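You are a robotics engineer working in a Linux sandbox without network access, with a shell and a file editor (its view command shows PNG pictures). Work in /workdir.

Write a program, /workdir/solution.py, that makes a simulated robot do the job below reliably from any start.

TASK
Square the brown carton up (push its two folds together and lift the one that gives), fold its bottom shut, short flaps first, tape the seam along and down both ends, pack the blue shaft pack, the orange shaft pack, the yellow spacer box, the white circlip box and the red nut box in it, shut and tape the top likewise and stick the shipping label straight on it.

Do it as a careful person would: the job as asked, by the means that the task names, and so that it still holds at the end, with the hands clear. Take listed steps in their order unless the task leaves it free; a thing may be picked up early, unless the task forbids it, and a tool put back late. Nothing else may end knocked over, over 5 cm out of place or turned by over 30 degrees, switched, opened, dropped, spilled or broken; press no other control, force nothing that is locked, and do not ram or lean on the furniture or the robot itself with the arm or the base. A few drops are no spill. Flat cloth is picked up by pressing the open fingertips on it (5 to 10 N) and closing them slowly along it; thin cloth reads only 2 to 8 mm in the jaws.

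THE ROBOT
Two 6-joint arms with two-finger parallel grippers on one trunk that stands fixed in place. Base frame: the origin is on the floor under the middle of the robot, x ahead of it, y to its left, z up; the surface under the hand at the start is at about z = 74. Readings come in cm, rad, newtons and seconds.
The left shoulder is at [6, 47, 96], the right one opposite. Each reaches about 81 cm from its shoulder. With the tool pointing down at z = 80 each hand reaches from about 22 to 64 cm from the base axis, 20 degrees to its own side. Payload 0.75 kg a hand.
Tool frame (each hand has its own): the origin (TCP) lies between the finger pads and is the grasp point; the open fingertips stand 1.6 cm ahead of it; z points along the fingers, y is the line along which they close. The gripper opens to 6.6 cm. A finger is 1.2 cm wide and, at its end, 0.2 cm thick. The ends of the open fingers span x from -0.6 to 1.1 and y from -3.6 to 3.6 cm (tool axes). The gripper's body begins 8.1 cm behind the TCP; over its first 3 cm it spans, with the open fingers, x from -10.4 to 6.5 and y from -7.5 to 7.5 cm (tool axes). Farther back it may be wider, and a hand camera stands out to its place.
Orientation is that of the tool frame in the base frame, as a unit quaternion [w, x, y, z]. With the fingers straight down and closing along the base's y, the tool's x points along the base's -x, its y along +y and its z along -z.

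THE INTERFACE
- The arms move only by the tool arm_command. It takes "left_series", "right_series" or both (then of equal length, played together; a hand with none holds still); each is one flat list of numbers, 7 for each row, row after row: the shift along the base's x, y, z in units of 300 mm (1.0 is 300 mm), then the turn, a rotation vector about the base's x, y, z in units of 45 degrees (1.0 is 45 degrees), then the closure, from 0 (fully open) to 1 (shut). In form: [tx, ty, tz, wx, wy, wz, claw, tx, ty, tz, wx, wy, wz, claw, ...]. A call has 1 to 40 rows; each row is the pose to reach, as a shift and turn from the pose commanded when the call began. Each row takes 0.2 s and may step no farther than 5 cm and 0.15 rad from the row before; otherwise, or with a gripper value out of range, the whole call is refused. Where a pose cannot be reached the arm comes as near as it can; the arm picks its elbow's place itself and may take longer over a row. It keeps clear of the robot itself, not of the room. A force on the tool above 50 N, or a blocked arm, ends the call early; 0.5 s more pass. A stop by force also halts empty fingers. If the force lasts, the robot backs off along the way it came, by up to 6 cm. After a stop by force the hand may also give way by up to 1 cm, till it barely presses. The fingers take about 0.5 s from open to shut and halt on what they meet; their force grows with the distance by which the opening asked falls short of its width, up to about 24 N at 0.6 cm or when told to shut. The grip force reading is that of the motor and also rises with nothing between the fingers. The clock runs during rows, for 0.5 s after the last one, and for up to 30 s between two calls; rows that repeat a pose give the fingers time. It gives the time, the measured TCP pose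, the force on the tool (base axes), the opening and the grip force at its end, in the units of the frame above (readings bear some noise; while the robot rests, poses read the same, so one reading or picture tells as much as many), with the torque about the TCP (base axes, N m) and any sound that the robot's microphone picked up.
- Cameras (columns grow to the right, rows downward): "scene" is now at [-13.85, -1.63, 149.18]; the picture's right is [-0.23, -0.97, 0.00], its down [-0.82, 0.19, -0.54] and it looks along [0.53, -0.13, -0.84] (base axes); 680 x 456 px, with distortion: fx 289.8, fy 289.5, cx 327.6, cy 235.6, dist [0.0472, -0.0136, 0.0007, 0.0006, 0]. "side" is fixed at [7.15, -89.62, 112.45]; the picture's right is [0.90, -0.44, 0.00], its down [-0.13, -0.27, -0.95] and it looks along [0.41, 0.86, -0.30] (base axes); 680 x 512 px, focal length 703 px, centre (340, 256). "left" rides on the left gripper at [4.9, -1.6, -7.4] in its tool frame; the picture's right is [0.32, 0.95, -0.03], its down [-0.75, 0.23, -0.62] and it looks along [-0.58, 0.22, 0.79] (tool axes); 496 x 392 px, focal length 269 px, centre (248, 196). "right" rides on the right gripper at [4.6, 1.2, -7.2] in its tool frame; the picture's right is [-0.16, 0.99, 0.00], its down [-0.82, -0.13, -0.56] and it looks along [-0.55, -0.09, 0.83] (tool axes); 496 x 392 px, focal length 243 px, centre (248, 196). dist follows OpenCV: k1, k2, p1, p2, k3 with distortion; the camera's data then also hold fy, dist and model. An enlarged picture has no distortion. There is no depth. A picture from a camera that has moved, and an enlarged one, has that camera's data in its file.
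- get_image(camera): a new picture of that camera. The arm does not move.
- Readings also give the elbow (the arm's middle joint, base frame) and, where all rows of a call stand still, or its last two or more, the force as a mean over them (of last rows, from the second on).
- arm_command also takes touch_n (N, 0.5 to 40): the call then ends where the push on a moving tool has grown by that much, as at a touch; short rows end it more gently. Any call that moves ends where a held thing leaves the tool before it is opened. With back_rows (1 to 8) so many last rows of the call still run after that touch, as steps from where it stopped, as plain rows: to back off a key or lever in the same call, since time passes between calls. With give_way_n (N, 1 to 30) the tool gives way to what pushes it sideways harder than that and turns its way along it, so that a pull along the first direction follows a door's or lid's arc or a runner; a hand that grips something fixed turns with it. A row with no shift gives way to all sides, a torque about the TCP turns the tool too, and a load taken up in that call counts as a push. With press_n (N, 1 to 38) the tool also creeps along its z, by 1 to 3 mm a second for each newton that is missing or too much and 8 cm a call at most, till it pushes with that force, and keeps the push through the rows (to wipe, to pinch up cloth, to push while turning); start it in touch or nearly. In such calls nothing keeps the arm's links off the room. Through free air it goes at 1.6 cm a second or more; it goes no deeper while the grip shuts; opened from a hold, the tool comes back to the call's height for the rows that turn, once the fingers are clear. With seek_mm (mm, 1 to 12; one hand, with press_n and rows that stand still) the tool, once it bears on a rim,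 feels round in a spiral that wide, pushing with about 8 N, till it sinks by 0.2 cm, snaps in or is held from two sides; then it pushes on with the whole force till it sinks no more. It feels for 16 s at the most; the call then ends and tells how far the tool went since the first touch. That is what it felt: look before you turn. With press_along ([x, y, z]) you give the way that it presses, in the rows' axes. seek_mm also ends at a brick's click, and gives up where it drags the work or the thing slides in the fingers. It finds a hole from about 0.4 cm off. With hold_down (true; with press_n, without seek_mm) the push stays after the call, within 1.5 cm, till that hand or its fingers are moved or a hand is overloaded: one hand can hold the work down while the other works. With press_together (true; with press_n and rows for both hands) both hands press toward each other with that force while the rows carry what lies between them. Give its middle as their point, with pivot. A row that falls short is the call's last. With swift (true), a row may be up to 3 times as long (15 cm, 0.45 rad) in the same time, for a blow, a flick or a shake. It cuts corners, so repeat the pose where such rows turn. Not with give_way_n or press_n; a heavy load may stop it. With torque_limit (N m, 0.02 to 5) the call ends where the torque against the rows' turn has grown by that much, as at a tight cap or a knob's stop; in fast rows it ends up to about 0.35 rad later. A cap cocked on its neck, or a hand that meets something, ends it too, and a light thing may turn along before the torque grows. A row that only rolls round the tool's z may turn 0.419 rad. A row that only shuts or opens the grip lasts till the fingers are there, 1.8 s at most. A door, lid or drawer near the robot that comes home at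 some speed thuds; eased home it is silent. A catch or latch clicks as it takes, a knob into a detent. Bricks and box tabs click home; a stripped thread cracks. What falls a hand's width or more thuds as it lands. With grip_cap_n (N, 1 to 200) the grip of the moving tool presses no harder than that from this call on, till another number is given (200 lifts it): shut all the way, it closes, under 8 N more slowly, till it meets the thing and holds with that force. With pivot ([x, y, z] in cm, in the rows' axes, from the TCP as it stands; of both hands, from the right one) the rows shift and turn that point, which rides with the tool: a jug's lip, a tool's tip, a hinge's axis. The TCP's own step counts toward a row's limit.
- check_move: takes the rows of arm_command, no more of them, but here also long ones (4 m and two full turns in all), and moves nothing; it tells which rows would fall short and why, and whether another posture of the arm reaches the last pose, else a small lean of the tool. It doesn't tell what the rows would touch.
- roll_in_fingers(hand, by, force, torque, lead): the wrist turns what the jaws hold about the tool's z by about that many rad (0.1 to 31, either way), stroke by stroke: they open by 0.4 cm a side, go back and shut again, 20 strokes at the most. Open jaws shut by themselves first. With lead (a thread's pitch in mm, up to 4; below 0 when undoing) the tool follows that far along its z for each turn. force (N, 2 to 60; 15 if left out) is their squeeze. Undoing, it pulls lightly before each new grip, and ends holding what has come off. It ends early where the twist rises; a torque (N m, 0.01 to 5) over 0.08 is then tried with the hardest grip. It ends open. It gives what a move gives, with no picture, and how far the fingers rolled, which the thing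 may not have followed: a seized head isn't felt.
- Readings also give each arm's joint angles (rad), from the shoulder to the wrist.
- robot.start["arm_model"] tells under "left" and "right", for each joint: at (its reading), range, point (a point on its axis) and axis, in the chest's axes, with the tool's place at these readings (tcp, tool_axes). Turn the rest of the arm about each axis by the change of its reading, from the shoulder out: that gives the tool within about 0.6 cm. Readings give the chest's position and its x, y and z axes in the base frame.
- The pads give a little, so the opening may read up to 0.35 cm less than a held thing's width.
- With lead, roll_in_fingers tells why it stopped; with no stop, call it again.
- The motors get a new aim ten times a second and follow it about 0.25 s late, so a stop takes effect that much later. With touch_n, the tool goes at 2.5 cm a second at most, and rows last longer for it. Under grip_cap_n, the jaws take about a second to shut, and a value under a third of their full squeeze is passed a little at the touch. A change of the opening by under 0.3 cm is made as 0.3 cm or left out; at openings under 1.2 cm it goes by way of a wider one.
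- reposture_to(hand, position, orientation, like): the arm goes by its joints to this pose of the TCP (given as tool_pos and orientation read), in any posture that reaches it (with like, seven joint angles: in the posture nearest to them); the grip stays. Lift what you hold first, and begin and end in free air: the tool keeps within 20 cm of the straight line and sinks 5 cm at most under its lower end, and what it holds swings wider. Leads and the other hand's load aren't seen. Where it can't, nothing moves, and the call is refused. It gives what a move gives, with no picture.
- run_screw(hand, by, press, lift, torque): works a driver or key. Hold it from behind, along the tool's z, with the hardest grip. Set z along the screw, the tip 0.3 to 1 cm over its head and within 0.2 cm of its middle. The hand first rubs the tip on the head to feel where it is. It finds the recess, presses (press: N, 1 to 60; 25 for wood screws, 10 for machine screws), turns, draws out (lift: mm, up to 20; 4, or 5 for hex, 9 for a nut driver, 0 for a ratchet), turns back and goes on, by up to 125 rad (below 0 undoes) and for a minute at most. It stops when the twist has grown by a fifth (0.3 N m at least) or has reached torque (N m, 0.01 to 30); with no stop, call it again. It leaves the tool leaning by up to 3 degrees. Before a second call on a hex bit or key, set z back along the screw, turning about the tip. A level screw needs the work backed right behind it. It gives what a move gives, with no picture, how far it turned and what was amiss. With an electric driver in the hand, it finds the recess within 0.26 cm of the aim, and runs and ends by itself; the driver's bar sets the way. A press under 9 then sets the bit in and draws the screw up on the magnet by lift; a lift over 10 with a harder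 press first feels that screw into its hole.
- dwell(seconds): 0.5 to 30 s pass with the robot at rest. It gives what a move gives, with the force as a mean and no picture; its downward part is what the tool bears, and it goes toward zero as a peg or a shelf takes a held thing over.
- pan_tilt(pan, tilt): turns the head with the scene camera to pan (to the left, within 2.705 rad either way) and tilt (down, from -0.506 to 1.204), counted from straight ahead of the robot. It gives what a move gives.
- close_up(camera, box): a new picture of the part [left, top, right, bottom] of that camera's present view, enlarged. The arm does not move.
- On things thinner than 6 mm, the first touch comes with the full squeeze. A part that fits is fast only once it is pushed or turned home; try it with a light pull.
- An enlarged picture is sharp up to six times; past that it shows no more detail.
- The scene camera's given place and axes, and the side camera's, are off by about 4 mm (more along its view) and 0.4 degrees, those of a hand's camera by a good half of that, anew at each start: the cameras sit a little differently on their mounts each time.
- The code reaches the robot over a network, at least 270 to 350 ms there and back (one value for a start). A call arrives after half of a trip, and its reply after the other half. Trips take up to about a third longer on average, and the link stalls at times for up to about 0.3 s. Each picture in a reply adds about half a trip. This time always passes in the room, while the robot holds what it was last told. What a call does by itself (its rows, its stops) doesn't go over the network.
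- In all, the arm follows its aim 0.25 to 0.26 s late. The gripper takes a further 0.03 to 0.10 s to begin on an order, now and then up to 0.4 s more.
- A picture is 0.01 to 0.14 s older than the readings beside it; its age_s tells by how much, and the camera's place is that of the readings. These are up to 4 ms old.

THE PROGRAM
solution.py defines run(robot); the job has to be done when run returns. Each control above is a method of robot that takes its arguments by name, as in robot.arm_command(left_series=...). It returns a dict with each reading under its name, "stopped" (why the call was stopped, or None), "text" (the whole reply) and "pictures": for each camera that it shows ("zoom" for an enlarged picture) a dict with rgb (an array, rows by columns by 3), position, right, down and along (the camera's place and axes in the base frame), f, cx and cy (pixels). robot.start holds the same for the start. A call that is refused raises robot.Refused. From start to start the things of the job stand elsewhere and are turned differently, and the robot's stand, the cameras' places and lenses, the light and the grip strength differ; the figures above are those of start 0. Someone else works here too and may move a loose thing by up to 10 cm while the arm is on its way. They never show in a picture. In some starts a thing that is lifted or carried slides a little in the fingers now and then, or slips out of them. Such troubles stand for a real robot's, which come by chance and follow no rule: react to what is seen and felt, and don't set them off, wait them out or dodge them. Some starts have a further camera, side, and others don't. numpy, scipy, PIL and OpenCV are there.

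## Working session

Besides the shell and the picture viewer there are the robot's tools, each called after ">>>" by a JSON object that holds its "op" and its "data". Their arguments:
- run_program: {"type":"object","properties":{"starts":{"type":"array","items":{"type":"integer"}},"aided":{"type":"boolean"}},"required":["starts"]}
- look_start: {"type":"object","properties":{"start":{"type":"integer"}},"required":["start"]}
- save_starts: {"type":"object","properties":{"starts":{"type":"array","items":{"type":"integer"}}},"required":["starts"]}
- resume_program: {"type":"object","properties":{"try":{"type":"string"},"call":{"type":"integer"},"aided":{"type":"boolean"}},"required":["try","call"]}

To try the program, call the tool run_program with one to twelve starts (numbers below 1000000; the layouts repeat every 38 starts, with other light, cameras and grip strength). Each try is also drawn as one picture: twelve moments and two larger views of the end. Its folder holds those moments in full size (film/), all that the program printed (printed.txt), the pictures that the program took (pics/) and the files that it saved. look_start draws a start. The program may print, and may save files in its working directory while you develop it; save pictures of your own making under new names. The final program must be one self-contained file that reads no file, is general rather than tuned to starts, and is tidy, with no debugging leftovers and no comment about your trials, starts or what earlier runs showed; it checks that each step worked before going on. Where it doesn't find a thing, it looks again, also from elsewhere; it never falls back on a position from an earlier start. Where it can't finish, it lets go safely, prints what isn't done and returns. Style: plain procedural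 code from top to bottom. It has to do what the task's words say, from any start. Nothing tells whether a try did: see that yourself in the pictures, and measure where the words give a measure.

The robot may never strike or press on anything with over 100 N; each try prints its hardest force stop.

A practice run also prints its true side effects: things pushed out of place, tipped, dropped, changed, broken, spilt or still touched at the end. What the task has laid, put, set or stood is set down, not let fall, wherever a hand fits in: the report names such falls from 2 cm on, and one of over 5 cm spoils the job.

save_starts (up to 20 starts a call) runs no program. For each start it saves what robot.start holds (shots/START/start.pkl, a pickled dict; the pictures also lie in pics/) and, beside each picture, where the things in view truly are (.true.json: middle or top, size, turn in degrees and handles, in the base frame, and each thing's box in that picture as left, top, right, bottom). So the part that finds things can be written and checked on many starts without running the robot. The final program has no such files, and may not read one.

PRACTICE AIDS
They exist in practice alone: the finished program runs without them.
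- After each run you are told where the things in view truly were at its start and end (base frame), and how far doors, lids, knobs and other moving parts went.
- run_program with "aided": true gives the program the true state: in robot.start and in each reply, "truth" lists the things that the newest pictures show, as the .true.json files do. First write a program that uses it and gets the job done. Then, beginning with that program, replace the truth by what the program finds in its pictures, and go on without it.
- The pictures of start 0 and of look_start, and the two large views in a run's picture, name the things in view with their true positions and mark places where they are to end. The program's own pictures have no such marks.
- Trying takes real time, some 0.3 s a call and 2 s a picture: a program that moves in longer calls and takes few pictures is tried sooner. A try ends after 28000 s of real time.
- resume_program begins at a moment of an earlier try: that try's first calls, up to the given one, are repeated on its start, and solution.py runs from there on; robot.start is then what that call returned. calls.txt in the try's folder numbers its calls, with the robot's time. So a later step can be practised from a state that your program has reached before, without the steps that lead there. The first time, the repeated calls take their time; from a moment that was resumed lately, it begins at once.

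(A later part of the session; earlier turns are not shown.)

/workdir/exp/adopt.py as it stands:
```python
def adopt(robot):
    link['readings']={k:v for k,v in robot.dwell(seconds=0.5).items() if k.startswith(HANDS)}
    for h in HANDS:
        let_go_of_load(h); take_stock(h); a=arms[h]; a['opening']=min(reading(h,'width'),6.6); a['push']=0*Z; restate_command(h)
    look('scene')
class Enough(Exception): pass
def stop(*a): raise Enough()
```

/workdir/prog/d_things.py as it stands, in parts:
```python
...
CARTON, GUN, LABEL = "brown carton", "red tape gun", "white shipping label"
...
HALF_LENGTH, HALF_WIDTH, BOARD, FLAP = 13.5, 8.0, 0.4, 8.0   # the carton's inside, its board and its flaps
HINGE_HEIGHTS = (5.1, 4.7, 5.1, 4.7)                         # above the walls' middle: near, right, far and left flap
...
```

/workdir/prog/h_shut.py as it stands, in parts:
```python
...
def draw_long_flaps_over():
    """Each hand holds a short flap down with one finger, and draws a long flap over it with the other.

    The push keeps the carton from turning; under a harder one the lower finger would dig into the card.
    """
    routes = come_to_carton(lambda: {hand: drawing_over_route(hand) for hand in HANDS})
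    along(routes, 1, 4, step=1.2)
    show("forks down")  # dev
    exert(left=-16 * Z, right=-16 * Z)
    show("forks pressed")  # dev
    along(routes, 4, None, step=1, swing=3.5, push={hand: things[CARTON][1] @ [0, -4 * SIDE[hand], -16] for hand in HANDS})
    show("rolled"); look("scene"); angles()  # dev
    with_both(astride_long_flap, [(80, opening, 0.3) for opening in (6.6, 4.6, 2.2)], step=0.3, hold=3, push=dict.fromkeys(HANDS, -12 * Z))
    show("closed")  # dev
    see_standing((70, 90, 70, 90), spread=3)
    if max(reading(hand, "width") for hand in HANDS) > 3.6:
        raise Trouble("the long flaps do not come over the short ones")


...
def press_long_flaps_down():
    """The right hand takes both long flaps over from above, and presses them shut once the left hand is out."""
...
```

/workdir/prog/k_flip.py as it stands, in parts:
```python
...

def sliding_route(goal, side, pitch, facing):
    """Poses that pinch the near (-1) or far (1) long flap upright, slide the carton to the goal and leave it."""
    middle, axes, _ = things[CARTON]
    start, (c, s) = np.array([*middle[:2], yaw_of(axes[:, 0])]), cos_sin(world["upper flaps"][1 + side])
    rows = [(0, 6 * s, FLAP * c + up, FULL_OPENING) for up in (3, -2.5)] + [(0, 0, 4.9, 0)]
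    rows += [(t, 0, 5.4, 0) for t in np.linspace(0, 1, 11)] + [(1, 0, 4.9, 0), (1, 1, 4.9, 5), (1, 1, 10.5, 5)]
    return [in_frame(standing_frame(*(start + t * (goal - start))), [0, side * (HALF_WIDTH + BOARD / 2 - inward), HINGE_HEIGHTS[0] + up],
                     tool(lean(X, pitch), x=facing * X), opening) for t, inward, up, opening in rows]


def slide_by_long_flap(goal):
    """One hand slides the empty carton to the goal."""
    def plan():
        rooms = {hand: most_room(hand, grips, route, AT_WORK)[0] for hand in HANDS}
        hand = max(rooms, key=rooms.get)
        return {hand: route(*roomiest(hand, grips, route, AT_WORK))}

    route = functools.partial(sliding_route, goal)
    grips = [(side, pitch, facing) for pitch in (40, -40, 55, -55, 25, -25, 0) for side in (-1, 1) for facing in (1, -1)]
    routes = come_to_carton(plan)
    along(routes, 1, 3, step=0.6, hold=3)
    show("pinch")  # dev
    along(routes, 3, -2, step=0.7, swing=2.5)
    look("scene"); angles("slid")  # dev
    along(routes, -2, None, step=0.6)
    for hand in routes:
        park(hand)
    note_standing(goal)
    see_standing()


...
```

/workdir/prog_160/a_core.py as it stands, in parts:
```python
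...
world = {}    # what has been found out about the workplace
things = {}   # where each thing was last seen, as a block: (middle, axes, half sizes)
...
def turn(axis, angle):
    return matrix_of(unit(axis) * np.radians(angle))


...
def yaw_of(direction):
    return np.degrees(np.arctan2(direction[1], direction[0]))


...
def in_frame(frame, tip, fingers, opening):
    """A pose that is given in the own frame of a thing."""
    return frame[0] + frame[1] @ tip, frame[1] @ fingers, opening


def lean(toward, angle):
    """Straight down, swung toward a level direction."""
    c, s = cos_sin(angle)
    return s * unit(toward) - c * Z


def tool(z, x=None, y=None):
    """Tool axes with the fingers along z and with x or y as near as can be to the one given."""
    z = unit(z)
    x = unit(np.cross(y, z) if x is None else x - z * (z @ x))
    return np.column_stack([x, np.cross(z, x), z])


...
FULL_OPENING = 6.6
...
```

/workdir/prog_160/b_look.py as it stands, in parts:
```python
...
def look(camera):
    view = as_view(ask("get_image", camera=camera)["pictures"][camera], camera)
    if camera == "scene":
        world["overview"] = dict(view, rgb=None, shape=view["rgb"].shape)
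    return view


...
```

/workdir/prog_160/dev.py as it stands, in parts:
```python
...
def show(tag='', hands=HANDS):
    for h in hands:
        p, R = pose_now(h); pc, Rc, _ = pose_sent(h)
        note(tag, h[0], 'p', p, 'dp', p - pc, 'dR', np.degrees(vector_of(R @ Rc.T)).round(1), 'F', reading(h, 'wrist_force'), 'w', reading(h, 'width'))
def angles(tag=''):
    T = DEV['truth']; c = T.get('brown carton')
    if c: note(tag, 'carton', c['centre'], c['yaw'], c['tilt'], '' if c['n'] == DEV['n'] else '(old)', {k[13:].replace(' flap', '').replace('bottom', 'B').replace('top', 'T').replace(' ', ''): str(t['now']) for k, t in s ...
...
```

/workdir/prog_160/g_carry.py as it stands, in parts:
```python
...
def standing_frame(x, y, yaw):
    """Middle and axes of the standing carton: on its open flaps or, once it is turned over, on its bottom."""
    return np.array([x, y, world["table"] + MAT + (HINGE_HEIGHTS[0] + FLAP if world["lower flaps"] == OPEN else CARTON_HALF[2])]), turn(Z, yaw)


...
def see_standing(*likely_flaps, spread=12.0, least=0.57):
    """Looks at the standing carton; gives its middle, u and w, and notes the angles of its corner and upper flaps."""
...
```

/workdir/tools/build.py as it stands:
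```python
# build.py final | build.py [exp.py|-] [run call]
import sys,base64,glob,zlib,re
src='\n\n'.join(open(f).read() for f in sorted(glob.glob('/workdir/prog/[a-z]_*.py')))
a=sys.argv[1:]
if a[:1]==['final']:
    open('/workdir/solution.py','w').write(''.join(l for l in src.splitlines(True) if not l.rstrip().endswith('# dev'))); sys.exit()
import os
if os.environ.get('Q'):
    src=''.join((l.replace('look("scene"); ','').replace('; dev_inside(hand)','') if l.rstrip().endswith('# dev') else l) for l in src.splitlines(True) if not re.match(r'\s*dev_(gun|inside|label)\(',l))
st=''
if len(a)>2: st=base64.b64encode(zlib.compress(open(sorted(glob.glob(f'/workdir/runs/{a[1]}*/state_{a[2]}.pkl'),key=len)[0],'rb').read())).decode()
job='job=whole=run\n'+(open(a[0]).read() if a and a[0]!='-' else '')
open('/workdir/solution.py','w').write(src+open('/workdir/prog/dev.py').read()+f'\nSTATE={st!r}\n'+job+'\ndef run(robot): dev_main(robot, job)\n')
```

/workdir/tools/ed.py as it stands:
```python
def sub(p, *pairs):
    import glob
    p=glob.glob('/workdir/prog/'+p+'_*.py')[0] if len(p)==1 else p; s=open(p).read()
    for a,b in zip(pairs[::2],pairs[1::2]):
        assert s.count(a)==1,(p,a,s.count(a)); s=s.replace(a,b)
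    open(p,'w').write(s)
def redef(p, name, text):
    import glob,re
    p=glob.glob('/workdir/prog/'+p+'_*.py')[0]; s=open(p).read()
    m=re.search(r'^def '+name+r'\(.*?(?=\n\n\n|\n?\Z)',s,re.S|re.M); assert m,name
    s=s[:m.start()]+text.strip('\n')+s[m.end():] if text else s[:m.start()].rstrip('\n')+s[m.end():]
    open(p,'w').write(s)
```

```bash
cd /workdir && python3 tools/build.py final && cat prog/j_tape.py
```

```text
# ------------------------------------------------------------------ taping

# The roller's way over the carton, as rows of u, height and the gun's slant.
UP_RIGHT_END = [(17.5, 0.8, -55), (14.7, 0.5, -55), (14.7, 3, -57), (14.7, 5.4, -58)]
OVER_EDGE = [(16, 6.5, -55), (15, 7.8, -40), (12.2, 7.5, -15)]
TO_MIDDLE = [(12.2, 7.5, -15), (12, 6.15, -15), (0, 6.15, -15)]
FROM_MIDDLE = [(0.5, 7.2, -10), (0.5, 6.15, -10), (-8, 6.15, 0), (-13.3, 6.15, 15)]
ROUND_EDGE = [(-14.5, 7, 30), (-16, 6.3, 45), (-15.8, 4.6, 56)]
DOWN_LEFT_END = [(-15.8, 4.6, 56), (-14.7, 4.4, 57), (-14.7, 2.2, 60), (-14.7, 0, 63)]
CUT_OFF = [(-15.4, 0, 35), (-20, 1, 35), (-20, 6, 20), (-19, 12, 0)]
BESIDE_GUN = (GUN, "table", "left")
TAB_HEIGHTS = (3.8, 1.4)   # where the tape has to show on the ends


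def gun_on_carton(along_seam, height, slant):
    """The gun's middle and axes with its roller in the plane of the seam."""
    middle, axes, _ = things[CARTON]
    gun_axes = axes @ turn(Y, 90 - slant) @ turn(X, 90)
    return middle + axes @ [along_seam, 0, height] - gun_axes @ GUN_ROLLER, gun_axes


def taping_route(rows):
    """The right hand's poses for rows of the roller's way; with less slant where the arm would not reach."""
    def route(way, height, slant):
        return [holding_at("right", gun_on_carton(way, height, slant))]

    return [route(*most_room("right", [(way, height, share * slant) for share in np.linspace(1, 0.44, 15)], route, (*solids, *HANDS, "table"), 0.7)[1])[0]
            for way, height, slant in rows]


def route_to_gun(slant, swivel=0, frame=None):
    """Poses that lead to the gun's handle, just behind the roll."""
    fingers = turn(Z, swivel) @ tool(lean(X, slant), x=X)
    return [in_frame(frame or things[GUN], GUN_GRIP + (slant - GUN_SLANT) / 35 * X + up * Z, fingers, 5.5) for up in (10, 3, 0)]


def take_gun():
    """Takes the gun without disturbing the left hand, even if that needs more than one try."""
    def best_grip():
        return most_room("right", itertools.product(GUN_SLANTS[:3], GUN_SWIVELS), route_to_gun, BESIDE_GUN, 0.9)

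    for _ in range(3):
        try:
            find(GUN)
            note("roomiest", "gun", *best_grip())  # dev
            if best_grip()[0] < 0:
                slide_gun([GUN_SLANT])
            return take("right", GUN, functools.partial(route_to_gun, *best_grip()[1]))
        except Trouble as trouble:
            note("RETRY", str(trouble))  # dev
            print(f"Trouble in taking the gun: {trouble}.")
            free_hand("right")
    raise Trouble("the gun cannot be taken")


def slide_gun(slants):
    """Slides the gun to the place nearest its own where it can be gripped at one of these slants while the carton is at the taping place."""
    def handy(place, enough):
        return (min(gap_to_others(GUN, block) for block in gun_blocks(*place[:2])) > enough - 0.9
                and most_room("right", zip(slants), lambda slant: route_to_gun(slant, 0, place), BESIDE_GUN, enough)[0] >= enough)

    middle, axes, half = world.setdefault("gun's place", find(GUN))
    shifts = sorted((length([x, y, yaw / 10]), x, y, yaw) for x in range(-6, 15) for y in range(-6, 7) for yaw in (0, 9, -9, 18, -18))
    for size, x, y, yaw in shifts:
        goal = middle + [x, y, 0], turn(Z, yaw) @ axes, half
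        with carton_imagined(world["taping place"], SHUT, world["lower flaps"]):
            if not handy(goal, min(1.2 + size, 1.8)):
                continue
        note("slide gun", x, y, yaw, shift_between(goal, things[GUN]))  # dev
        if shift_between(goal, things[GUN]) < 0.5:
            return
        room, grip = most_room("right", itertools.product(GUN_SLANTS, GUN_SWIVELS),
                               lambda *grip: route_to_gun(*grip) + route_to_gun(*grip, goal)[::-1], BESIDE_GUN)
        note("roomiest", "slide", room, grip)  # dev
        if room > 0:
            reach_round("right", GUN, functools.partial(route_to_gun, *grip))
            close_on("right", GUN)
            move(step=0.6, swing=2, hold=1, right=[holding_at("right", goal)])
            leave("right", goal)
            return park("right")


def put_gun_back():
    (middle, axes, _), own = find(GUN), world["gun's place"]
    if length(middle - own[0]) > 3.5 or np.degrees(angle_between(axes, own[1])) > 22:
        slide_gun(GUN_SLANTS)


def beside_seam(up):
    """The pose in which one pad of the left hand holds the carton down at its far edge, out of the gun's way."""
    fingers = tool(lean(heading(-35), 58), x=-Z) @ turn(Z, -40)
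    return on_carton([-4, 6.8, CARTON_HALF[2] + 0.3 + up] + FULL_OPENING / 2 * fingers[:, 1], fingers, FULL_OPENING)


def roll_on(rows, push):
    """Rolls through the rows, and presses from the second on.

    Where the arm goes farther than the carton lets the roller, the gun has tilted in the jaws; the arm then follows up.
    """
    move(step=0.8, swing=4, right=taping_route(rows[:1]))
    for row in rows[1:-1]:
        for _ in range(3):
            move(step=0.6, swing=4, hold=2, push={"left": -22 * Z - 0.7 * push * FLAT, "right": push},
                 left=[pose_sent("left")], right=taping_route([row]))
            middle, axes = carried_frame("right")
            roller, give = middle + axes @ GUN_ROLLER, push + 10 * (push @ axes[:, 1]) * axes[:, 1]
            beyond = (roller - on_carton([row[0], 0, row[1]], axes, 0)[0]) @ unit(push)
            back = -beyond * give / (give @ unit(push))
            axes = matrix_of(np.cross(axes[:, 0], back) / (GUN_ROLLER - GUN_GRIP)[0]) @ axes
            note_grip("right", GUN, (roller + back - axes @ GUN_ROLLER, axes))
            dev_gun("on %.2f" % beyond)  # dev
            if beyond < 0.35:
                break
    move(step=0.6, swing=4, right=taping_route(rows[-2:]))
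    dev_gun("rolled")  # dev


def lift_roller(rows):
    """Eases the roller off the carton and looks how the gun sits in the jaws by now."""
    move(step=0.7, swing=5, push={"left": -22 * Z, "right": 0 * Z}, left=[pose_sent("left")], right=taping_route(rows))
    see_in_hand("right")
    dev_gun("seen")  # dev


def run_tape(force):
    """Rolls the tape up the right end, along the seam and down the left end, and cuts it."""
    travel("right", taping_route([(19, 9, -22)] + UP_RIGHT_END + TO_MIDDLE + ROUND_EDGE))
    see_in_hand("right")
    link["sounds"] = ""  # dev
    lift_roller(UP_RIGHT_END[:1])
    roll_on(UP_RIGHT_END, -force * see_shut()[1])
    lift_roller(OVER_EDGE)
    roll_on(TO_MIDDLE, -force * Z)
    exert(left=0 * Z)
    move(left=[shifted("left", Z), astride_seam("left", 35, 4)])
    travel("left", [beside_seam(up) for up in (4, 0)])
    move(step=1, left=[beside_seam(0)])
    exert(left=-22 * Z)
    lift_roller(FROM_MIDDLE[:1])
    _, u, _ = see_shut()
    roll_on(FROM_MIDDLE, -force * Z)
    lift_roller(ROUND_EDGE)
    roll_on(DOWN_LEFT_END, force * u)
    move(step=0.6, swing=3, right=taping_route(CUT_OFF[:1]))
    lift_roller(CUT_OFF[1:2])
    move(step=1, swing=4, right=taping_route(CUT_OFF[2:]))
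    exert(left=0 * Z)
    move(left=[beside_seam(4)])
    park("left")


def tape_shows(view, spots):
    """For each spot (u, height) in the plane of the seam, whether it is more strongly coloured than the board on both sides, or glints."""
    middle, axes, _ = things[CARTON]
    points = np.array([[[way, side, height] for side in (-1.2, 1.2, -4.2, 4.2)] for way, height in spots])
    pixels = project(view, middle + points @ axes.T)[0].astype(np.float32)
    red, _, blue = cv2.remap(colour_logs(view, 2.0), pixels, None, cv2.INTER_LINEAR, borderMode=cv2.BORDER_REPLICATE).T
    contrast = (red - blue)[:2].mean(0) / (red - blue)[2:].max(0) + 3 * (red[:2].mean(0) - red[2:].max(0))
    dev_view("tape", view, pixels=pixels); note("tape", contrast)  # dev
    hidden = cv2.remap(hidden_part(view).astype(np.uint8), pixels, None, cv2.INTER_NEAREST).any(1)
    return (contrast > 1.35) & (hidden | (np.abs(red[2] - red[3]) < 0.3))


def tape_on_top_and_left_end():
    """Looks at the flaps, which no hand is on. Without tape they are not shut: half open, they can have the same outline."""
    see_standing(world["upper flaps"], SHUT, (46, 90, 46, 90), HALF_OPEN, (0, 55, 0, 55), (0, 38, 0, 38), (33, 85, 0, 85), (0, 85, 33, 85),
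                 (-25, 0, 0, 0), (-25, 85, 40, 85))
    if max(world["upper flaps"][::2]) < 12:
        return False
    spots = [(-CARTON_HALF[0], height) for height in TAB_HEIGHTS] + [(way, CARTON_HALF[2]) for way in range(-12, 13, 3)]
    taped = tape_shows(look_closely(corners_of(*things[CARTON]), 3), spots)
    if taped[2:].sum() > 3:
        see_standing(SHUT, spread=2)
    elif world["upper flaps"][2] > 72:
        see_standing(HALF_OPEN, spread=2)
    return taped.all()


def tape_on_right_end():
    """The scene camera cannot see this end; the right hand's can."""
    def route(back, up, slant):
        return [on_carton([END + back, 0, up], tool(lean(-X, slant), x=-Z), FULL_OPENING)]

    travel("right", route(*roomiest("right", itertools.product((6, 9), (7, 10), (25, 15, 35)), route)))
    view = look("right")
    park("right")
    return tape_shows(view, [(CARTON_HALF[0], height) for height in TAB_HEIGHTS]).all()


def seal():
    """Shuts the carton and tapes it; again as long as the tape shows a gap."""
    forces = [7, 8.5]
    while not (tape_on_top_and_left_end() and tape_on_right_end()):
        if not forces:
            raise Trouble("the tape does not lie all along the seam and down both ends")
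        if shift_between(things[CARTON], (*standing_frame(*world["taping place"]), CARTON_HALF)) > 2.5:
            bring_back(world["taping place"])
        if abs(world["corner angle"] - 90) > 3 and not world["packed"]:   # a squeeze from the ends squares it again
            note("RESQUARE", world["corner angle"])  # dev
            carry_by_ends(world["taping place"])
        fold_shut()
        take_gun()
        run_tape(forces.pop(0))
        put_down("right", things[GUN])
        park("right")
```

```bash
cd /workdir && ls exp | tr '\n' ' '; echo; ls -d runs/169* runs/168*; grep -v "^[0-9]* spotted" runs/169*/log.txt | cut -c1-220 | head -70
```

```text
adopt.py all.py crack.py creep.py dig1.py dig2.py dig3.py dig4.py dig5.py dig6.py dig7.py e1.py e10.py e11.py e12.py e13.py e14.py e15.py e16.py e17.py e18.py e19.py e2.py e20.py e21.py e22.py e23.py e24.py e25.py e26.py e27.py e28.py e29.py e3.py e30.py e31.py e32.py e33.py e34.py e35.py e36.py e37.py e38.py e39.py e4.py e40.py e41.py e42.py e43.py e44.py e45.py e46.py e47.py e48.py e49.py e5.py e50.py e6.py e7.py e8.py e9.py f1.py f10.py f11.py f12.py f13.py f2.py f3.py f4.py f5.py f6.py f7.py f8.py f9.py go.py one.py part.py probe.py probe2.py probe3.py probe4.py probe5.py roll.py sol_124.py sol_134.py sol_146dev.py sq.py sq2.py sq3.py stick1.py stick2.py stick3.py t.py t1.py x.py 
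runs/168_start231396
runs/168_start519724
runs/168_start768005
runs/168_start803871
runs/169_start231396
204 carton fit [ 38.33 -11.83 -16.86  89.57  32.58  64.12  12.28  90.  ] 0.92 0.89
204  carton (35.90 -19.70 86.40) -17.00 90  {frontB:32.8}
205 tape [ 0.96  0.95  1.24  1.79  0.83 -7.28 -2.55 -2.27  0.26  0.71  0.82]
205 roomiest right 5.34 (-1 40 1)
208 carton fit [ 38.34 -11.87 -17.01  89.33  31.24  64.57  12.38  81.02] 0.95 0.62
208  carton (35.90 -19.70 86.40) -17.00 90  {backB:33.4 frontB:32.8 leftB:85.4 rightB:85.3}
209 pinch l p [ 36.09  54.71 116.25] dp [-0.01  0.04 -0.  ] dR [0.1 0.  0. ] F [1.1 1.8 1.6] w 6.61
209 pinch r p [ 36.05 -19.83  96.64] dp [ 0.1  -0.16  0.31] dR [ 0.1 -0.3  0.2] F [ 2.1  7.9 -0.7] w 0.25
210 slid carton (31.90 -21.30 86.00) -53.00 74  {backB:33.0 frontB:16.4 leftB:85.3 rightB:85.3}
213 carton fit [ 38.1  -16.01 -72.59  98.64  12.31  62.94  24.27  81.02] 0.36 0.36
213  carton (28.40 -24.20 86.40) -48.00 90  {frontB:23.6 rightB:85.3}
214 carton fit [ 34.49 -18.8  -47.86  89.89  24.02  57.85  19.42  81.02] 0.69 0.58
214  carton (28.40 -24.20 86.40) -48.00 90  {frontB:23.6 rightB:85.3}
215 carton fit [ 34.53 -18.76 -47.86  89.65  23.29  45.45  20.73  81.02] 0.74 0.63
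215  carton (28.40 -24.20 86.40) -48.00 90  {frontB:23.6 rightB:85.3}
215 CKPT creased t 539.50 cpu 9.05
218 carton fit [ 34.54 -18.76 -47.9   89.82  23.22  45.07  17.03  81.02] 0.67 0.48
218  carton (28.40 -24.20 86.40) -48.00 90  {backB:32.9 frontB:23.6 leftB:85.3 rightB:85.3}
219 carton fit [ 34.49 -18.8  -47.87  89.65  24.04  49.39  19.56  81.02] 0.64 0.46
219  carton (28.40 -24.20 86.40) -48.00 90  {backB:32.9 frontB:23.6 leftB:85.3 rightB:85.3}
220 carton fit [ 34.54 -18.75 -47.94  89.79  23.2   45.23  20.    81.02] 0.70 0.50
220  carton (28.40 -24.20 86.40) -48.00 90  {backB:32.9 frontB:23.6 leftB:85.3 rightB:85.3}
221 forks down l p [33.19 -8.78 93.73] dp [-0.19 -0.11  0.54] dR [-0.6 -0.2 -0.2] F [-1.7 -2.4  5.4] w 6.55
221 forks down r p [ 35.88 -28.79  93.48] dp [0.2  0.05 0.29] dR [ 0.9 -0.6 -0.1] F [ 5.6 -0.3 12.4] w 6.43
222 forks pressed l p [33.19 -8.74 93.43] dp [-0.18 -0.06  0.24] dR [-1.   0.7  0.2] F [ 1.2 -2.3 16.8] w 6.34
222 forks pressed r p [ 35.94 -28.84  93.38] dp [0.26 0.   0.19] dR [ 1.3 -1.3  0.1] F [ 5.7 -0.2 23.7] w 6.26
223 rolled l p [ 31.56 -10.56  94.02] dp [-0.48 -0.17 -0.17] dR [ 0.1  0.6 -0. ] F [-0.9 10.6 14.9] w 6.35
223 rolled r p [ 37.18 -26.89  94.11] dp [ 0.17  0.24 -0.09] dR [ 0.7 -0.3  0.5] F [-8.5 -4.4 11. ] w 6.43
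223  carton (27.80 -23.60 86.40) -51.00 90  {backB:44.6 backwall:92.4 frontB:44.0 leftB:94.0 leftwall:87.6 rightB:94.1 rightwall:87.6}
224 closed l p [ 31.05 -10.08  92.11] dp [-0.05 -0.2  -0.17] dR [ 0.3 -0.3 -0.3] F [  5.  -13.2  11.1] w 2.11
224 closed r p [ 37.77 -27.13  92.23] dp [-0.2   0.49 -0.06] dR [0.4 0.2 0.6] F [-7.1  5.  13.1] w 2.25
225 carton fit [ 34.5  -18.88 -52.53  92.32  73.2   90.    75.34  90.  ] 0.89 0.53
225  carton (28.10 -24.10 86.40) -53.00 90  {backB:74.7 backwall:87.7 frontB:74.2 leftB:93.6 leftwall:92.3 rightB:93.8 rightwall:92.3}
225 CKPT  t 573.60 cpu 12.48
227 carton fit [ 34.57 -18.85 -52.06  92.19  38.53  86.49  75.17  90.  ] 0.89 0.54
227  carton (28.20 -24.00 86.40) -53.00 90  {backB:74.7 backwall:87.7 frontB:38.5 leftB:93.5 leftwall:92.3 rightwall:92.3}
227 leaving r p [ 37.91 -29.67  95.07] dp [-0.09 -0.02 -0.03] dR [-0.3  0.4  0.1] F [-10.6  -0.2   0.2] w 6.59
227 behind right 0.09
229 carton fit [ 34.55 -18.84 -52.06  92.27  38.99  85.96  74.93  90.  ] 0.99 0.64
229  carton (28.20 -24.00 86.40) -53.00 90  {backB:74.7 backwall:87.7 frontB:38.5 leftB:93.5 leftwall:92.3 rightwall:92.3}
231 astride carton (28.20 -24.00 86.40) -53.00 90  {backB:74.8 backwall:87.8 frontB:70.2 leftB:93.5 leftwall:92.2 rightwall:92.2}
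231 astride r p [ 37.04 -21.75  93.88] dp [-0.12  0.12  0.45] dR [ 0.4  0.1 -0.4] F [ 1.5 -1.3  9.4] w 6.61
233 carton fit [ 34.57 -18.28 -52.38  91.59  65.67  87.86  70.39  90.  ] 0.99 0.52
233  carton (28.30 -23.40 86.40) -53.00 90  {backB:69.8 backwall:87.7 frontB:69.2 leftwall:92.3 rightwall:92.3}
233 leaving l p [30.5  -7.9  94.12] dp [-0.02 -0.06 -0.07] dR [ 0.4 -0.1 -0.5] F [  4.4 -10.8  -5.4] w 4.46
233 behind left 0.45
234 fork out carton (28.30 -23.40 86.40) -53.00 90  {backB:69.8 backwall:87.7 frontB:69.2 leftwall:92.3 rightwall:92.3}
236 held r p [ 36.92 -21.08  92.05] dp [-0.09  0.37  0.13] dR [ 0.8  0.  -0.1] F [ 3.1  0.7 16.5] w 6.59
237 carton fit [ 34.58 -18.06 -52.36  91.43  90.    90.    90.    90.  ] 1.00 0.59
237  carton (28.30 -23.20 86.40) -53.00 90  {backwall:88.1 leftwall:91.9 rightwall:91.9}
239 carton fit [ 34.64 -18.04 -52.64  91.42  90.    90.    90.    90.  ] 1.00 0.57
239  carton (28.30 -23.20 86.40) -53.00 90  {backwall:88.1 leftwall:91.9 rightwall:91.9}
241 held l p [27.83 -9.2  91.75] dp [-0.04  0.15 -0.08] dR [0.  0.1 0.2] F [-0.4 -5.9 21.8] w 5.06
245 carton fit [ 36.11 -18.47 -53.32  92.72  90.    90.    90.    90.  ] 0.92 0.65
245  carton (28.60 -23.30 86.40) -53.00 87  {backwall:88.1 frontB:87.4 leftwall:91.9}
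245 CRASH Enough  (job:3040 run:2926 seal:2159 stop:3038)
245 CKPT end t 624.90 cpu 15.93
```

```bash
cd /workdir && cat > /tmp/e.py <<'EOF'
exec(open('/workdir/tools/ed.py').read())
redef('k','sliding_route','''def sliding_route(goal, side, pitch, facing):
    """Poses that pinch the near (-1) or far (1) long flap as it leans, slide the carton to the goal and leave it."""
    middle, axes, _ = things[CARTON]
    start, flap = np.array([*middle[:2], yaw_of(axes[:, 0])]), turn(X, side * min(world["upper flaps"][1 + side], 35))
    rows = [(0, FLAP + 2, 0, 5), (0, 4.9, 0, 5), (0, 4.9, 0, 0)] + [(t, 4.9, 0.3, 0) for t in np.linspace(0, 1, 11)]
    return [in_frame(standing_frame(*(start + t * (goal - start))), [0, side * (HALF_WIDTH + BOARD / 2), HINGE_HEIGHTS[0] + lift] + out * flap[:, 2],
                     flap @ tool(lean(X, pitch), x=facing * X), opening)
            for t, out, lift, opening in rows + [(1, 4.9, 0, 0), (1, 4.9, 0, 4), (1, FLAP + 2, 0, 4)]]
''')
sub('k','grips = [(side, pitch, facing) for pitch in (40, -40, 55, -55, 25, -25, 0) for side in (-1, 1) for facing in (1, -1)]','grips = list(itertools.product((-1, 1), (40, -40, 55, -55, 25, -25, 0), (1, -1)))')
EOF
python3 /tmp/e.py; sed -n 50,85p prog/k_flip.py; grep -n "^FLAP\|^HALF_LENGTH\|^END\|^HINGE\|^CARTON_HALF\|^OPEN\|^SHUT\|^SPREAD\|^HALF_OPEN" prog/*.py
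cat exp/adopt.py > exp/y.py; cat >> exp/y.py <<'EOF'
def job(robot):
    global take_gun
    adopt(robot); take_gun=stop; whole(robot)
EOF
python3 tools/build.py exp/y.py 168_start231396 200
```

```text
    note_standing(goal)
    see_standing()


def sliding_route(goal, side, pitch, facing):
    """Poses that pinch the near (-1) or far (1) long flap as it leans, slide the carton to the goal and leave it."""
    middle, axes, _ = things[CARTON]
    start, flap = np.array([*middle[:2], yaw_of(axes[:, 0])]), turn(X, side * min(world["upper flaps"][1 + side], 35))
    rows = [(0, FLAP + 2, 0, 5), (0, 4.9, 0, 5), (0, 4.9, 0, 0)] + [(t, 4.9, 0.3, 0) for t in np.linspace(0, 1, 11)]
    return [in_frame(standing_frame(*(start + t * (goal - start))), [0, side * (HALF_WIDTH + BOARD / 2), HINGE_HEIGHTS[0] + lift] + out * flap[:, 2],
                     flap @ tool(lean(X, pitch), x=facing * X), opening)
            for t, out, lift, opening in rows + [(1, 4.9, 0, 0), (1, 4.9, 0, 4), (1, FLAP + 2, 0, 4)]]


def slide_by_long_flap(goal):
    """One hand slides the empty carton to the goal."""
    def plan():
        rooms = {hand: most_room(hand, grips, route, AT_WORK)[0] for hand in HANDS}
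        hand = max(rooms, key=rooms.get)
        return {hand: route(*roomiest(hand, grips, route, AT_WORK))}

    route = functools.partial(sliding_route, goal)
    grips = list(itertools.product((-1, 1), (40, -40, 55, -55, 25, -25, 0), (1, -1)))
    routes = come_to_carton(plan)
    along(routes, 1, 3, step=0.6, hold=3)
    show("pinch")  # dev
    along(routes, 3, -2, step=0.7, swing=2.5)
    look("scene"); angles("slid")  # dev
    along(routes, -2, None, step=0.6)
    for hand in routes:
        park(hand)
    note_standing(goal)
    see_standing()


def bring_back(goal):
prog/d_things.py:10:HALF_LENGTH, HALF_WIDTH, BOARD, FLAP = 13.5, 8.0, 0.4, 8.0   # the carton's inside, its board and its flaps
prog/d_things.py:11:HINGE_HEIGHTS = (5.1, 4.7, 5.1, 4.7)                         # above the walls' middle: near, right, far and left flap
prog/d_things.py:12:OPEN, SHUT = (0, 0, 0, 0), (90, 90, 90, 90)                  # the angles of these flaps
prog/d_things.py:13:SPREAD, HALF_OPEN = (-15, -15, -15, -15), (34, 86, 34, 86)
prog/f_square.py:3:END = HALF_LENGTH + BOARD / 2                                  # from the carton's middle to its end walls
prog/f_square.py:4:CARTON_HALF = np.array([HALF_LENGTH + BOARD, HALF_WIDTH + BOARD, HINGE_HEIGHTS[0] + BOARD / 2])
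```

>>> {"op": "resume_program", "data": {"try": "160_start231396", "call": 234, "aided": true}}

```text
start 231396: the program ran to its end; ended at 681 s after 69 calls; force stops 0; side effects: ct carton back bottom is still touched; ct carton front bottom is still touched; picture: runs/170_start231396/film.png
truly, at the start (base frame, cm): brown carton middle [45.3, -5.0, 73.4], turned -94.0 degrees; blue shaft pack middle [61.6, 8.1, 74.4], turned -77.0 degrees; brown carton inside top [40.8, -4.7, 81.6], turned -94.0 degrees; orange shaft pack middle [65.4, -22.2, 74.4], turned -82.0 degrees; yellow spacer box middle [42.4, 28.3, 75.0], turned -28.0 degrees; white circlip box middle [39.8, 38.7, 75.0], turned -16.0 degrees; red nut box middle [29.1, 29.7, 75.0], turned 133.0 degrees; shipping label middle [63.5, 29.4, 80.5], turned -68.0 degrees; brown carton front bottom flap middle [36.2, -4.4, 73.4], turned to 0.0 degrees (shut 90.0, open 0.0); brown carton back bottom flap middle [35.1, -20.3, 74.3], turned to 0.0 degrees (shut 90.0, open 0.0); brown carton left bottom flap middle [36.9, 1.1, 74.1], turned to 0.0 degrees (shut 90.0, open 0.0); brown carton back wall middle [44.2, -20.9, 74.3], turned to 178.0 degrees (shut 90.0, open 0.0); brown carton left wall middle [45.6, 0.5, 74.1], turned to 2.0 degrees (shut 90.0, open 0.0); brown carton right bottom flap middle [35.2, -25.9, 73.7], turned to -0.0 degrees (shut 90.0, open 0.0); brown carton front top flap middle [54.4, -5.5, 73.4], turned to 0.0 degrees (shut 90.0, open 0.0); brown carton back top flap middle [53.4, -21.5, 74.3], turned to 0.0 degrees (shut 90.0, open 0.0)
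truly, at the end (base frame, cm): brown carton middle [31.2, -18.3, 86.4], turned -62.0 degrees; blue shaft pack middle [61.6, 8.1, 74.4], turned -77.0 degrees; brown carton inside top [38.4, -14.4, 90.8], turned -62.0 degrees; orange shaft pack middle [65.4, -22.2, 74.4], turned -82.0 degrees; yellow spacer box middle [42.4, 28.3, 75.0], turned -28.0 degrees; white circlip box middle [39.8, 38.7, 75.0], turned -16.0 degrees; red nut box middle [29.1, 29.7, 75.0], turned 133.0 degrees; shipping label middle [63.5, 29.4, 80.5], turned -68.0 degrees; brown carton left bottom flap middle [33.8, -5.7, 91.0], turned to 90.0 degrees (shut 90.0, open 0.0); brown carton left wall middle [31.8, -2.2, 86.4], turned to 91.2 degrees (shut 90.0, open 0.0); brown carton back bottom flap middle [41.9, -12.2, 91.4], turned to 90.3 degrees (shut 90.0, open 0.0); brown carton front bottom flap middle [34.8, -16.4, 91.4], turned to 90.3 degrees (shut 90.0, open 0.0); brown carton back wall middle [45.4, -10.2, 86.4], turned to 88.8 degrees (shut 90.0, open 0.0); brown carton left top flap middle [31.9, -2.2, 77.6], turned to 0.0 degrees (shut 90.0, open 0.0); brown carton right bottom flap middle [42.8, -22.8, 91.0], turned to 90.0 degrees (shut 90.0, open 0.0); brown carton back top flap middle [45.3, -10.3, 77.2], turned to 1.8 degrees (shut 90.0, open 0.0)
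truly, parts that move: brown carton front bottom flap turns from 90 (shut) to 0 (open) degrees: 0 at the start, 0 to 90.3 on the way, 90.3 at the end; brown carton back bottom flap turns from 90 (shut) to 0 (open) degrees: 0 at the start, 0 to 90.3 on the way, 90.3 at the end; brown carton left bottom flap turns from 90 (shut) to 0 (open) degrees: 0 at the start, 0 to 94.2 on the way, 90 at the end; brown carton back wall turns from 90 (shut) to 0 (open) degrees: 178 at the start, 87.7 to 178 on the way, 88.8 at the end; brown carton left wall turns from 90 (shut) to 0 (open) degrees: 2 at the start, 2 to 92.3 on the way, 91.2 at the end; brown carton right bottom flap turns from 90 (shut) to 0 (open) degrees: -0 at the start, -0 to 95.3 on the way, 90 at the end; brown carton front top flap turns from 90 (shut) to 0 (open) degrees: 0 at the start, -0.9 to 0 on the way, -0.9 at the end; brown carton back top flap turns from 90 (shut) to 0 (open) degrees: 0 at the start, -0.8 to 1.8 on the way, 1.8 at the end
Trouble in shutting and taping its bottom: the right arm does not reach.
```

```bash
cd /workdir && grep -v "^[0-9]* spotted" runs/170*/log.txt | cut -c1-260 | head -50; grep -n "taping place\"\] *=\|\"taping place\":" prog/*.py
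```

```text
204 carton fit [ 38.35 -11.83 -16.89  89.47  32.69  69.95  12.29  90.  ] 0.92 0.89
204  carton (35.90 -19.70 86.40) -17.00 90  {frontB:32.8}
205 tape [ 0.96  0.95  1.25  1.78  0.83 -7.42 -2.55 -2.29  0.31  0.7   0.81]
205 roomiest right 6.23 (1 40 1)
208 carton fit [ 38.4  -11.73 -16.42  89.17  31.64  69.95  11.99  90.  ] 1.00 0.47
208  carton (35.90 -19.70 86.40) -17.00 90  {backB:33.4 frontB:32.8 leftB:85.4 rightB:85.3}
209 pinch l p [ 36.09  54.71 116.25] dp [-0.01  0.04 -0.  ] dR [0.1 0.  0. ] F [1.1 1.8 1.6] w 6.61
209 pinch r p [40.33 -4.88 96.3 ] dp [-0.1   0.1   0.08] dR [-0.3 -0.3  0.4] F [-0.7  1.4  2.8] w 0.0
211 slid carton (34.70 -23.50 86.40) -28.00 90  {backB:34.2 frontB:32.8 leftB:85.4 rightB:85.5}
214 carton fit [ 36.79 -17.94 -27.37  89.25  32.22  70.93  15.35  90.  ] 0.84 0.75
214  carton (32.90 -25.20 86.40) -28.00 90  {frontB:32.8 rightB:85.5}
214 CKPT creased t 539.60 cpu 6.86
215 UNREACHABLE right now [-0.25 -0.5   1.75  0.    1.3   0.  ] worst 0 11 [ 48.73 -30.21  94.59] [ 0.14  1.23  0.2   0.95  2.47 -1.19] [ 0.14  1.23  0.2  -2.19 -2.46  1.95] first [ 0.14  1.23  0.2   0.95  2.47 -1.19] last [ 0.25  0.81  1.03  0.75  2.11 -0.95]
215 TROUBLE the right arm does not reach (seal:2161 fold_shut:1763 draw_long_flaps_over:1692 come_to_carton:1501 travel:592 eased_path:502)
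215 CKPT trouble t 548.30 cpu 6.95
228 carton fit [ 36.78 -17.93 -27.35  89.22  32.1   89.92  34.64  90.  ] 0.92 0.82
228  carton (32.90 -25.20 86.40) -28.00 90  {frontB:32.8 rightB:85.5}
229 tape [ 0.97  0.95  1.36  1.49  0.72 -7.3  -2.8  -2.24  0.33  0.68  0.86]
229 roomiest right 9.62 (1 40 1)
231 carton fit [ 36.71 -17.98 -27.62  89.22  32.76  89.92  33.84  90.  ] 0.99 0.54
231  carton (32.90 -25.20 86.40) -28.00 90  {backB:33.9 frontB:32.8 leftB:85.3 rightB:85.5}
232 pinch l p [ 35.99  54.45 116.22] dp [-0.01 -0.13 -0.05] dR [-0.2  0.4 -0.1] F [8.2 1.3 5.9] w 6.61
232 pinch r p [ 39.22 -12.8   95.83] dp [-0.05  0.32  0.37] dR [ 0.4 -0.4  0.7] F [-2.7 -9.1  3. ] w 0.27
234 slid carton (31.30 -21.70 86.40) -54.00 90  {backB:35.0 frontB:44.8 leftB:86.7 rightB:86.6}
237 carton fit [ 38.19 -16.72 -54.15  89.71  33.55  91.99  34.19  90.  ] 0.91 0.91
237  carton (31.50 -21.50 86.40) -55.00 90  {frontB:33.5 rightB:85.4}
237 CKPT creased t 603.10 cpu 11.44
240 carton fit [ 38.2  -16.72 -54.16  89.7   33.55  90.94  34.23  90.  ] 0.91 0.85
240  carton (31.50 -21.50 86.40) -55.00 90  {backB:33.6 frontB:33.5 leftB:85.4 rightB:85.4}
241 forks down l p [38.08 -6.75 93.6 ] dp [-0.07 -0.17  0.41] dR [-0.2 -0.2 -0. ] F [-1.4  2.1  6.8] w 6.59
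241 forks down r p [ 38.39 -26.82  93.55] dp [0.15 0.04 0.35] dR [ 1.  -0.6 -0.1] F [ 6.7 -0.4 12.6] w 6.41
242 forks pressed l p [38.19 -6.62 93.48] dp [ 0.04 -0.05  0.29] dR [-1.2  1.   1. ] F [ 1.7 -2.2 18.5] w 6.34
242 forks pressed r p [ 38.5  -26.84  93.46] dp [0.26 0.02 0.27] dR [ 1.3 -1.2 -0.2] F [ 3.5 -1.  22.5] w 6.28
243 rolled l p [36.11 -8.31 93.96] dp [-0.53 -0.19 -0.24] dR [-0.6  1.   0.4] F [-1.4  8.1 15.2] w 6.35
243 rolled r p [ 39.81 -25.18  94.04] dp [ 0.06  0.13 -0.16] dR [ 0.8 -0.5  0.6] F [-9.3 -2.  12.2] w 6.34
244  carton (30.70 -20.10 86.40) -59.00 90  {backB:46.3 backwall:91.7 frontB:43.2 leftB:93.5 leftwall:88.3 rightB:94.1 rightwall:88.3}
245 closed l p [35.72 -7.8  92.27] dp [-0.03 -0.27 -0.01] dR [-0.4 -0.4  0.2] F [  8.3 -14.4  11.8] w 2.3
245 closed r p [ 40.58 -25.41  92.24] dp [-0.08  0.51 -0.04] dR [0.5 0.2 0.5] F [-13.4   5.6  12.9] w 2.12
246 carton fit [ 37.99 -16.01 -59.58  91.8   72.64  90.08  56.18  90.  ] 0.84 0.65
246  carton (31.00 -20.40 86.40) -60.00 90  {backB:73.8 backwall:87.7 frontB:73.9 leftB:92.7 leftwall:92.3 rightB:92.8}
246 CKPT  t 628.90 cpu 12.34
248 carton fit [ 37.97 -15.94 -59.88  91.91  40.57  90.5   54.59  90.  ] 0.84 0.64
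248  carton (31.00 -20.20 86.40) -60.00 90  {backB:73.9 backT:1.8 backwall:87.8 frontB:39.7 leftB:92.8 leftwall:92.2}
248 leaving r p [ 40.17 -27.19  95.04] dp [ 0.03 -0.06 -0.06] dR [-0.4  0.2  0.2] F [-10.1   0.    1.1] w 6.59
248 behind right 0.16
250 carton fit [ 37.97 -15.93 -59.86  91.91  40.22  88.14  54.44  90.  ] 0.82 0.67
250  carton (31.00 -20.20 86.40) -60.00 90  {backB:73.9 backT:1.8 backwall:87.8 frontB:39.7 leftB:92.8 leftwall:92.2}
253 astride carton (31.00 -20.20 86.40) -60.00 90  {backB:73.9 backT:1.8 backwall:87.8 frontB:71.0 leftB:92.8 leftwall:92.2}
253 astride r p [ 40.12 -19.03  93.88] dp [-0.03  0.25  0.46] dR [ 0.6  0.1 -0.4] F [ 2.6 -0.9  8.9] w 6.61
255 carton fit [ 38.17 -14.81 -61.3   91.61  67.29  88.4   53.65  90.  ] 0.82 0.57
prog/e_calibrate.py:176:    world["taping place"] = max(places, key=lambda place: min(gap_to(packs, [(*standing_frame(*place), CARTON_HALF + 20 * Z)]).min(), 1.8))
```

```bash
cd /workdir && cat > /tmp/e.py <<'EOF'
exec(open('/workdir/tools/ed.py').read())
sub('k','rows = [(0, FLAP + 2, 0, 5), (0, 4.9, 0, 5), (0, 4.9, 0, 0)] + [(t, 4.9, 0.3, 0) for t in np.linspace(0, 1, 11)]','rows = [(0, FLAP + 2, 0, FULL_OPENING), (0, 4.9, 0, FULL_OPENING), (0, 4.9, 0, 0)] + [(t, 4.9, 0.3, 0) for t in np.linspace(0, 1, 11)]')
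EOF
python3 /tmp/e.py; grep -v "^[0-9]* spotted" runs/168_start519724/log.txt | cut -c1-230 | tail -32; sed -n 255,285p runs/160_start519724/calls.txt | cut -c1-150; cat runs/160_start519724/printed.txt; ls runs/168_start519724/*.pkl
```

```text
217 pinch l p [37.19 -4.65 85.63] dp [ 0.14 -0.18 -0.07] dR [-0.  -0.2 -0.4] F [-3.3 12.   4. ] w 0.26
217 pinch r p [ 38.7 -33.   84.4] dp [ 0.23  0.03 -0.11] dR [-0.1 -0.1 -0.2] F [-4.9 -2.5  0.1] w 0.26
219 carried l p [37.9  10.45 98.35] dp [-0.1  -0.1  -0.08] dR [ 0.   0.1 -0.1] F [-14.    9.1  -5. ] w 0.22
219 carried r p [ 36.79 -17.95  98.55] dp [-0.01  0.09  0.06] dR [0.1 0.  0. ] F [-13.8  -6.5  -5.2] w 0.24
219  carton (26.90 -4.00 88.80) -89.00 91  {leftB:-9.1 rightB:-4.0}
223 carton fit [ 34.96  -3.48 -88.54  86.31   0.     0.36   5.6    0.26] 1.00 0.84
223  carton (26.50 -3.20 86.70) -89.00 88  {backwall:93.6 leftwall:86.4 rightwall:86.4}
223 CKPT laying the tape gun ready t 494.20 cpu 51.24
224 slide gun 0 0 0 0.00
224 CKPT bringing the carton to the taping place t 494.20 cpu 51.44
224 roomiest left 2.40 (-5 16)
224 roomiest right 8.00 (-5 10)
227 carton fit [ 34.92  -3.46 -88.48  86.36   0.     0.22   5.07  -0.09] 1.00 0.90
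227  carton (26.50 -3.20 86.70) -89.00 88  {backwall:93.6 leftwall:86.4 rightwall:86.4}
229 pinch l p [34.32 11.46 96.55] dp [-0.25 -0.11 -0.27] dR [ 0.   0.1 -1. ] F [ 1.  -1.1  3.8] w 0.27
229 pinch r p [ 35.29 -17.7   96.83] dp [-0.05  0.33 -0.1 ] dR [ 0.3  0.1 -0.1] F [1.9 1.4 8. ] w 0.26
231 carried l p [30.46 -4.76 98.14] dp [-0.01 -0.02 -0.18] dR [ 0.1  0.1 -0.5] F [-6.5 16.5 -5.1] w 0.24
231 carried r p [ 48.32 -27.97  98.28] dp [-0.17  0.26 -0.15] dR [0.  0.2 0.3] F [-13.5  -2.9  -5.5] w 0.24
231  carton (33.00 -21.70 88.10) -54.00 88  {leftB:-14.0 rightB:-9.6}
235 carton fit [ 40.3  -16.18 -53.    89.46  -1.09  -1.32   0.51  -0.09] 0.89 0.71
235  carton (33.50 -21.20 87.30) -53.00 90  {}
235 CKPT shutting and taping its bottom t 514.80 cpu 52.27
236 carton fit [ 40.3  -16.18 -52.96  89.45  -1.55  -1.25   0.67  -0.09] 0.91 0.73
236  carton (33.50 -21.20 87.30) -53.00 90  {}
239 carton fit [ 40.29 -16.19 -52.81  89.3   -2.15  -1.24   1.07   0.08] 0.91 0.83
239  carton (33.50 -21.20 87.30) -53.00 90  {}
241 shorts carton (33.30 -21.40 87.30) -52.00 90  {backwall:91.9 leftB:102.7 leftwall:88.1 rightB:108.4 rightwall:88.1}
241 creased l p [35.25 -9.28 91.81] dp [ 0.23 -0.1   0.76] dR [-0.8 -0.7  0.1] F [ 0.5 -3.   7.6] w 5.65
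241 creased r p [ 45.53 -22.99  91.39] dp [-0.05  0.19  0.34] dR [ 0.3 -0.   0.3] F [2.6 2.6 6.9] w 5.63
242 CKPT creased t 543.40 cpu 55.67
242 CRASH Enough  (job:2999 run:2887 seal:2163 fold_shut:1763 stop:2995)
242 CKPT end t 543.40 cpu 55.67
255 534.5 s close_up
256 535.3 s close_up
257 542.1 s arm_command
258 547.0 s arm_command
259 547.3 s close_up
260 556.6 s arm_command
261 558.5 s arm_command
262 561.5 s arm_command
263 565.6 s arm_command
264 568.5 s arm_command
265 568.9 s close_up
266 572.9 s arm_command
267 574.7 s arm_command
268 579.4 s arm_command
269 584.5 s arm_command
270 584.8 s close_up
271 591.0 s arm_command
272 591.3 s close_up
273 594.4 s arm_command
274 596.2 s arm_command
275 597.5 s arm_command
276 599.2 s arm_command
277 600.2 s reposture_to
278 605.1 s arm_command
279 606.4 s arm_command
280 608.0 s arm_command
281 609.9 s arm_command
282 610.9 s reposture_to
283 616.8 s arm_command
284 618.1 s arm_command
285 619.7 s arm_command
Trouble in making room: the yellow spacer box was moved.
Trouble in shutting and taping its bottom: stopped in row 19 (right hand): the arm was blocked (hand on something outside); the commanded pose is now the measured one.
Trouble in shutting and taping its bottom: the short flaps do not fold in.
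Trouble in shutting and taping its bottom: the short flaps do not fold in.
Trouble in shutting and taping its bottom: the short flaps do not fold in.
Trouble in shutting and taping its bottom: the short flaps do not fold in.
runs/168_start519724/state_135.pkl
runs/168_start519724/state_180.pkl
runs/168_start519724/state_211.pkl
runs/168_start519724/state_223.pkl
runs/168_start519724/state_224.pkl
runs/168_start519724/state_235.pkl
runs/168_start519724/state_242.pkl
runs/168_start519724/view_0010_spot_browncarton.pkl
runs/168_start519724/view_0011_spot_whitelabel.pkl
runs/168_start519724/view_0012_spot_redgun.pkl
runs/168_start519724/view_0013_spot_bluepack.pkl
runs/168_start519724/view_0014_spot_orangepack.pkl
runs/168_start519724/view_0015_spot_yellowbox.pkl
runs/168_start519724/view_0016_spot_redbox.pkl
runs/168_start519724/view_0017_spot_whitebox.pkl
runs/168_start519724/view_0022_tipsleft.pkl
runs/168_start519724/view_0026_tipsleft.pkl
runs/168_start519724/view_0030_tipsleft.pkl
runs/168_start519724/view_0034_tipsleft.pkl
runs/168_start519724/view_0038_tipsleft.pkl
runs/168_start519724/view_0042_tipsleft.pkl
runs/168_start519724/view_0046_tipsleft.pkl
runs/168_start519724/view_0050_tipsleft.pkl
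runs/168_start519724/view_0054_tipsleft.pkl
runs/168_start519724/view_0058_tipsleft.pkl
runs/168_start519724/view_0062_tipsleft.pkl
runs/168_start519724/view_0066_tipsleft.pkl
runs/168_start519724/view_0071_tipsright.pkl
runs/168_start519724/view_0075_tipsright.pkl
runs/168_start519724/view_0079_tipsright.pkl
runs/168_start519724/view_0083_tipsright.pkl
runs/168_start519724/view_0087_tipsright.pkl
runs/168_start519724/view_0091_tipsright.pkl
runs/168_start519724/view_0095_tipsright.pkl
runs/168_start519724/view_0099_tipsright.pkl
runs/168_start519724/view_0103_tipsright.pkl
runs/168_start519724/view_0107_tipsright.pkl
runs/168_start519724/view_0111_tipsright.pkl
runs/168_start519724/view_0116_tipsright.pkl
runs/168_start519724/view_0119_spot_browncarton.pkl
runs/168_start519724/view_0126_spot_browncarton.pkl
runs/168_start519724/view_0127_spot_browncarton.pkl
runs/168_start519724/view_0128_spot_whitelabel.pkl
runs/168_start519724/view_0129_spot_redgun.pkl
runs/168_start519724/view_0130_spot_bluepack.pkl
runs/168_start519724/view_0131_spot_orangepack.pkl
runs/168_start519724/view_0132_spot_yellowbox.pkl
runs/168_start519724/view_0133_spot_redbox.pkl
runs/168_start519724/view_0134_spot_whitebox.pkl
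runs/168_start519724/view_0135_mat.pkl
runs/168_start519724/view_0136_spot_browncarton.pkl
runs/168_start519724/view_0137_spot_yellowbox.pkl
runs/168_start519724/view_0138_spot_whitebox.pkl
runs/168_start519724/view_0139_spot_redbox.pkl
runs/168_start519724/view_0142_conf_whitebox.pkl
runs/168_start519724/view_0144_conf_whitebox.pkl
runs/168_start519724/view_0162_conf_yellowbox.pkl
runs/168_start519724/view_0164_conf_yellowbox.pkl
runs/168_start519724/view_0181_carton.pkl
runs/168_start519724/view_0185_carton.pkl
runs/168_start519724/view_0189_carton.pkl
runs/168_start519724/view_0193_carton.pkl
runs/168_start519724/view_0196_carton.pkl
runs/168_start519724/view_0211_carton.pkl
runs/168_start519724/view_0215_carton.pkl
runs/168_start519724/view_0223_carton.pkl
runs/168_start519724/view_0224_spot_redgun.pkl
runs/168_start519724/view_0227_carton.pkl
runs/168_start519724/view_0235_carton.pkl
runs/168_start519724/view_0236_carton.pkl
runs/168_start519724/view_0239_carton.pkl
```

```bash
cd /workdir && cat exp/adopt.py > exp/y.py; cat >> exp/y.py <<'EOF'
def job(robot):
    adopt(robot); see_standing(); draw_long_flaps_over(); press_long_flaps_down()
EOF
cat > /tmp/e.py <<'EOF'
exec(open('/workdir/tools/ed.py').read())
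sub('h','''    show("forks down")  # dev''','''    show("forks down"); look("scene"); angles()  # dev''')
sub('h','''    show("forks pressed")  # dev''','''    show("forks pressed"); look("scene"); angles()  # dev''')
EOF
python3 /tmp/e.py; python3 tools/build.py exp/y.py 168_start519724 242
```

```text
(no output)
```

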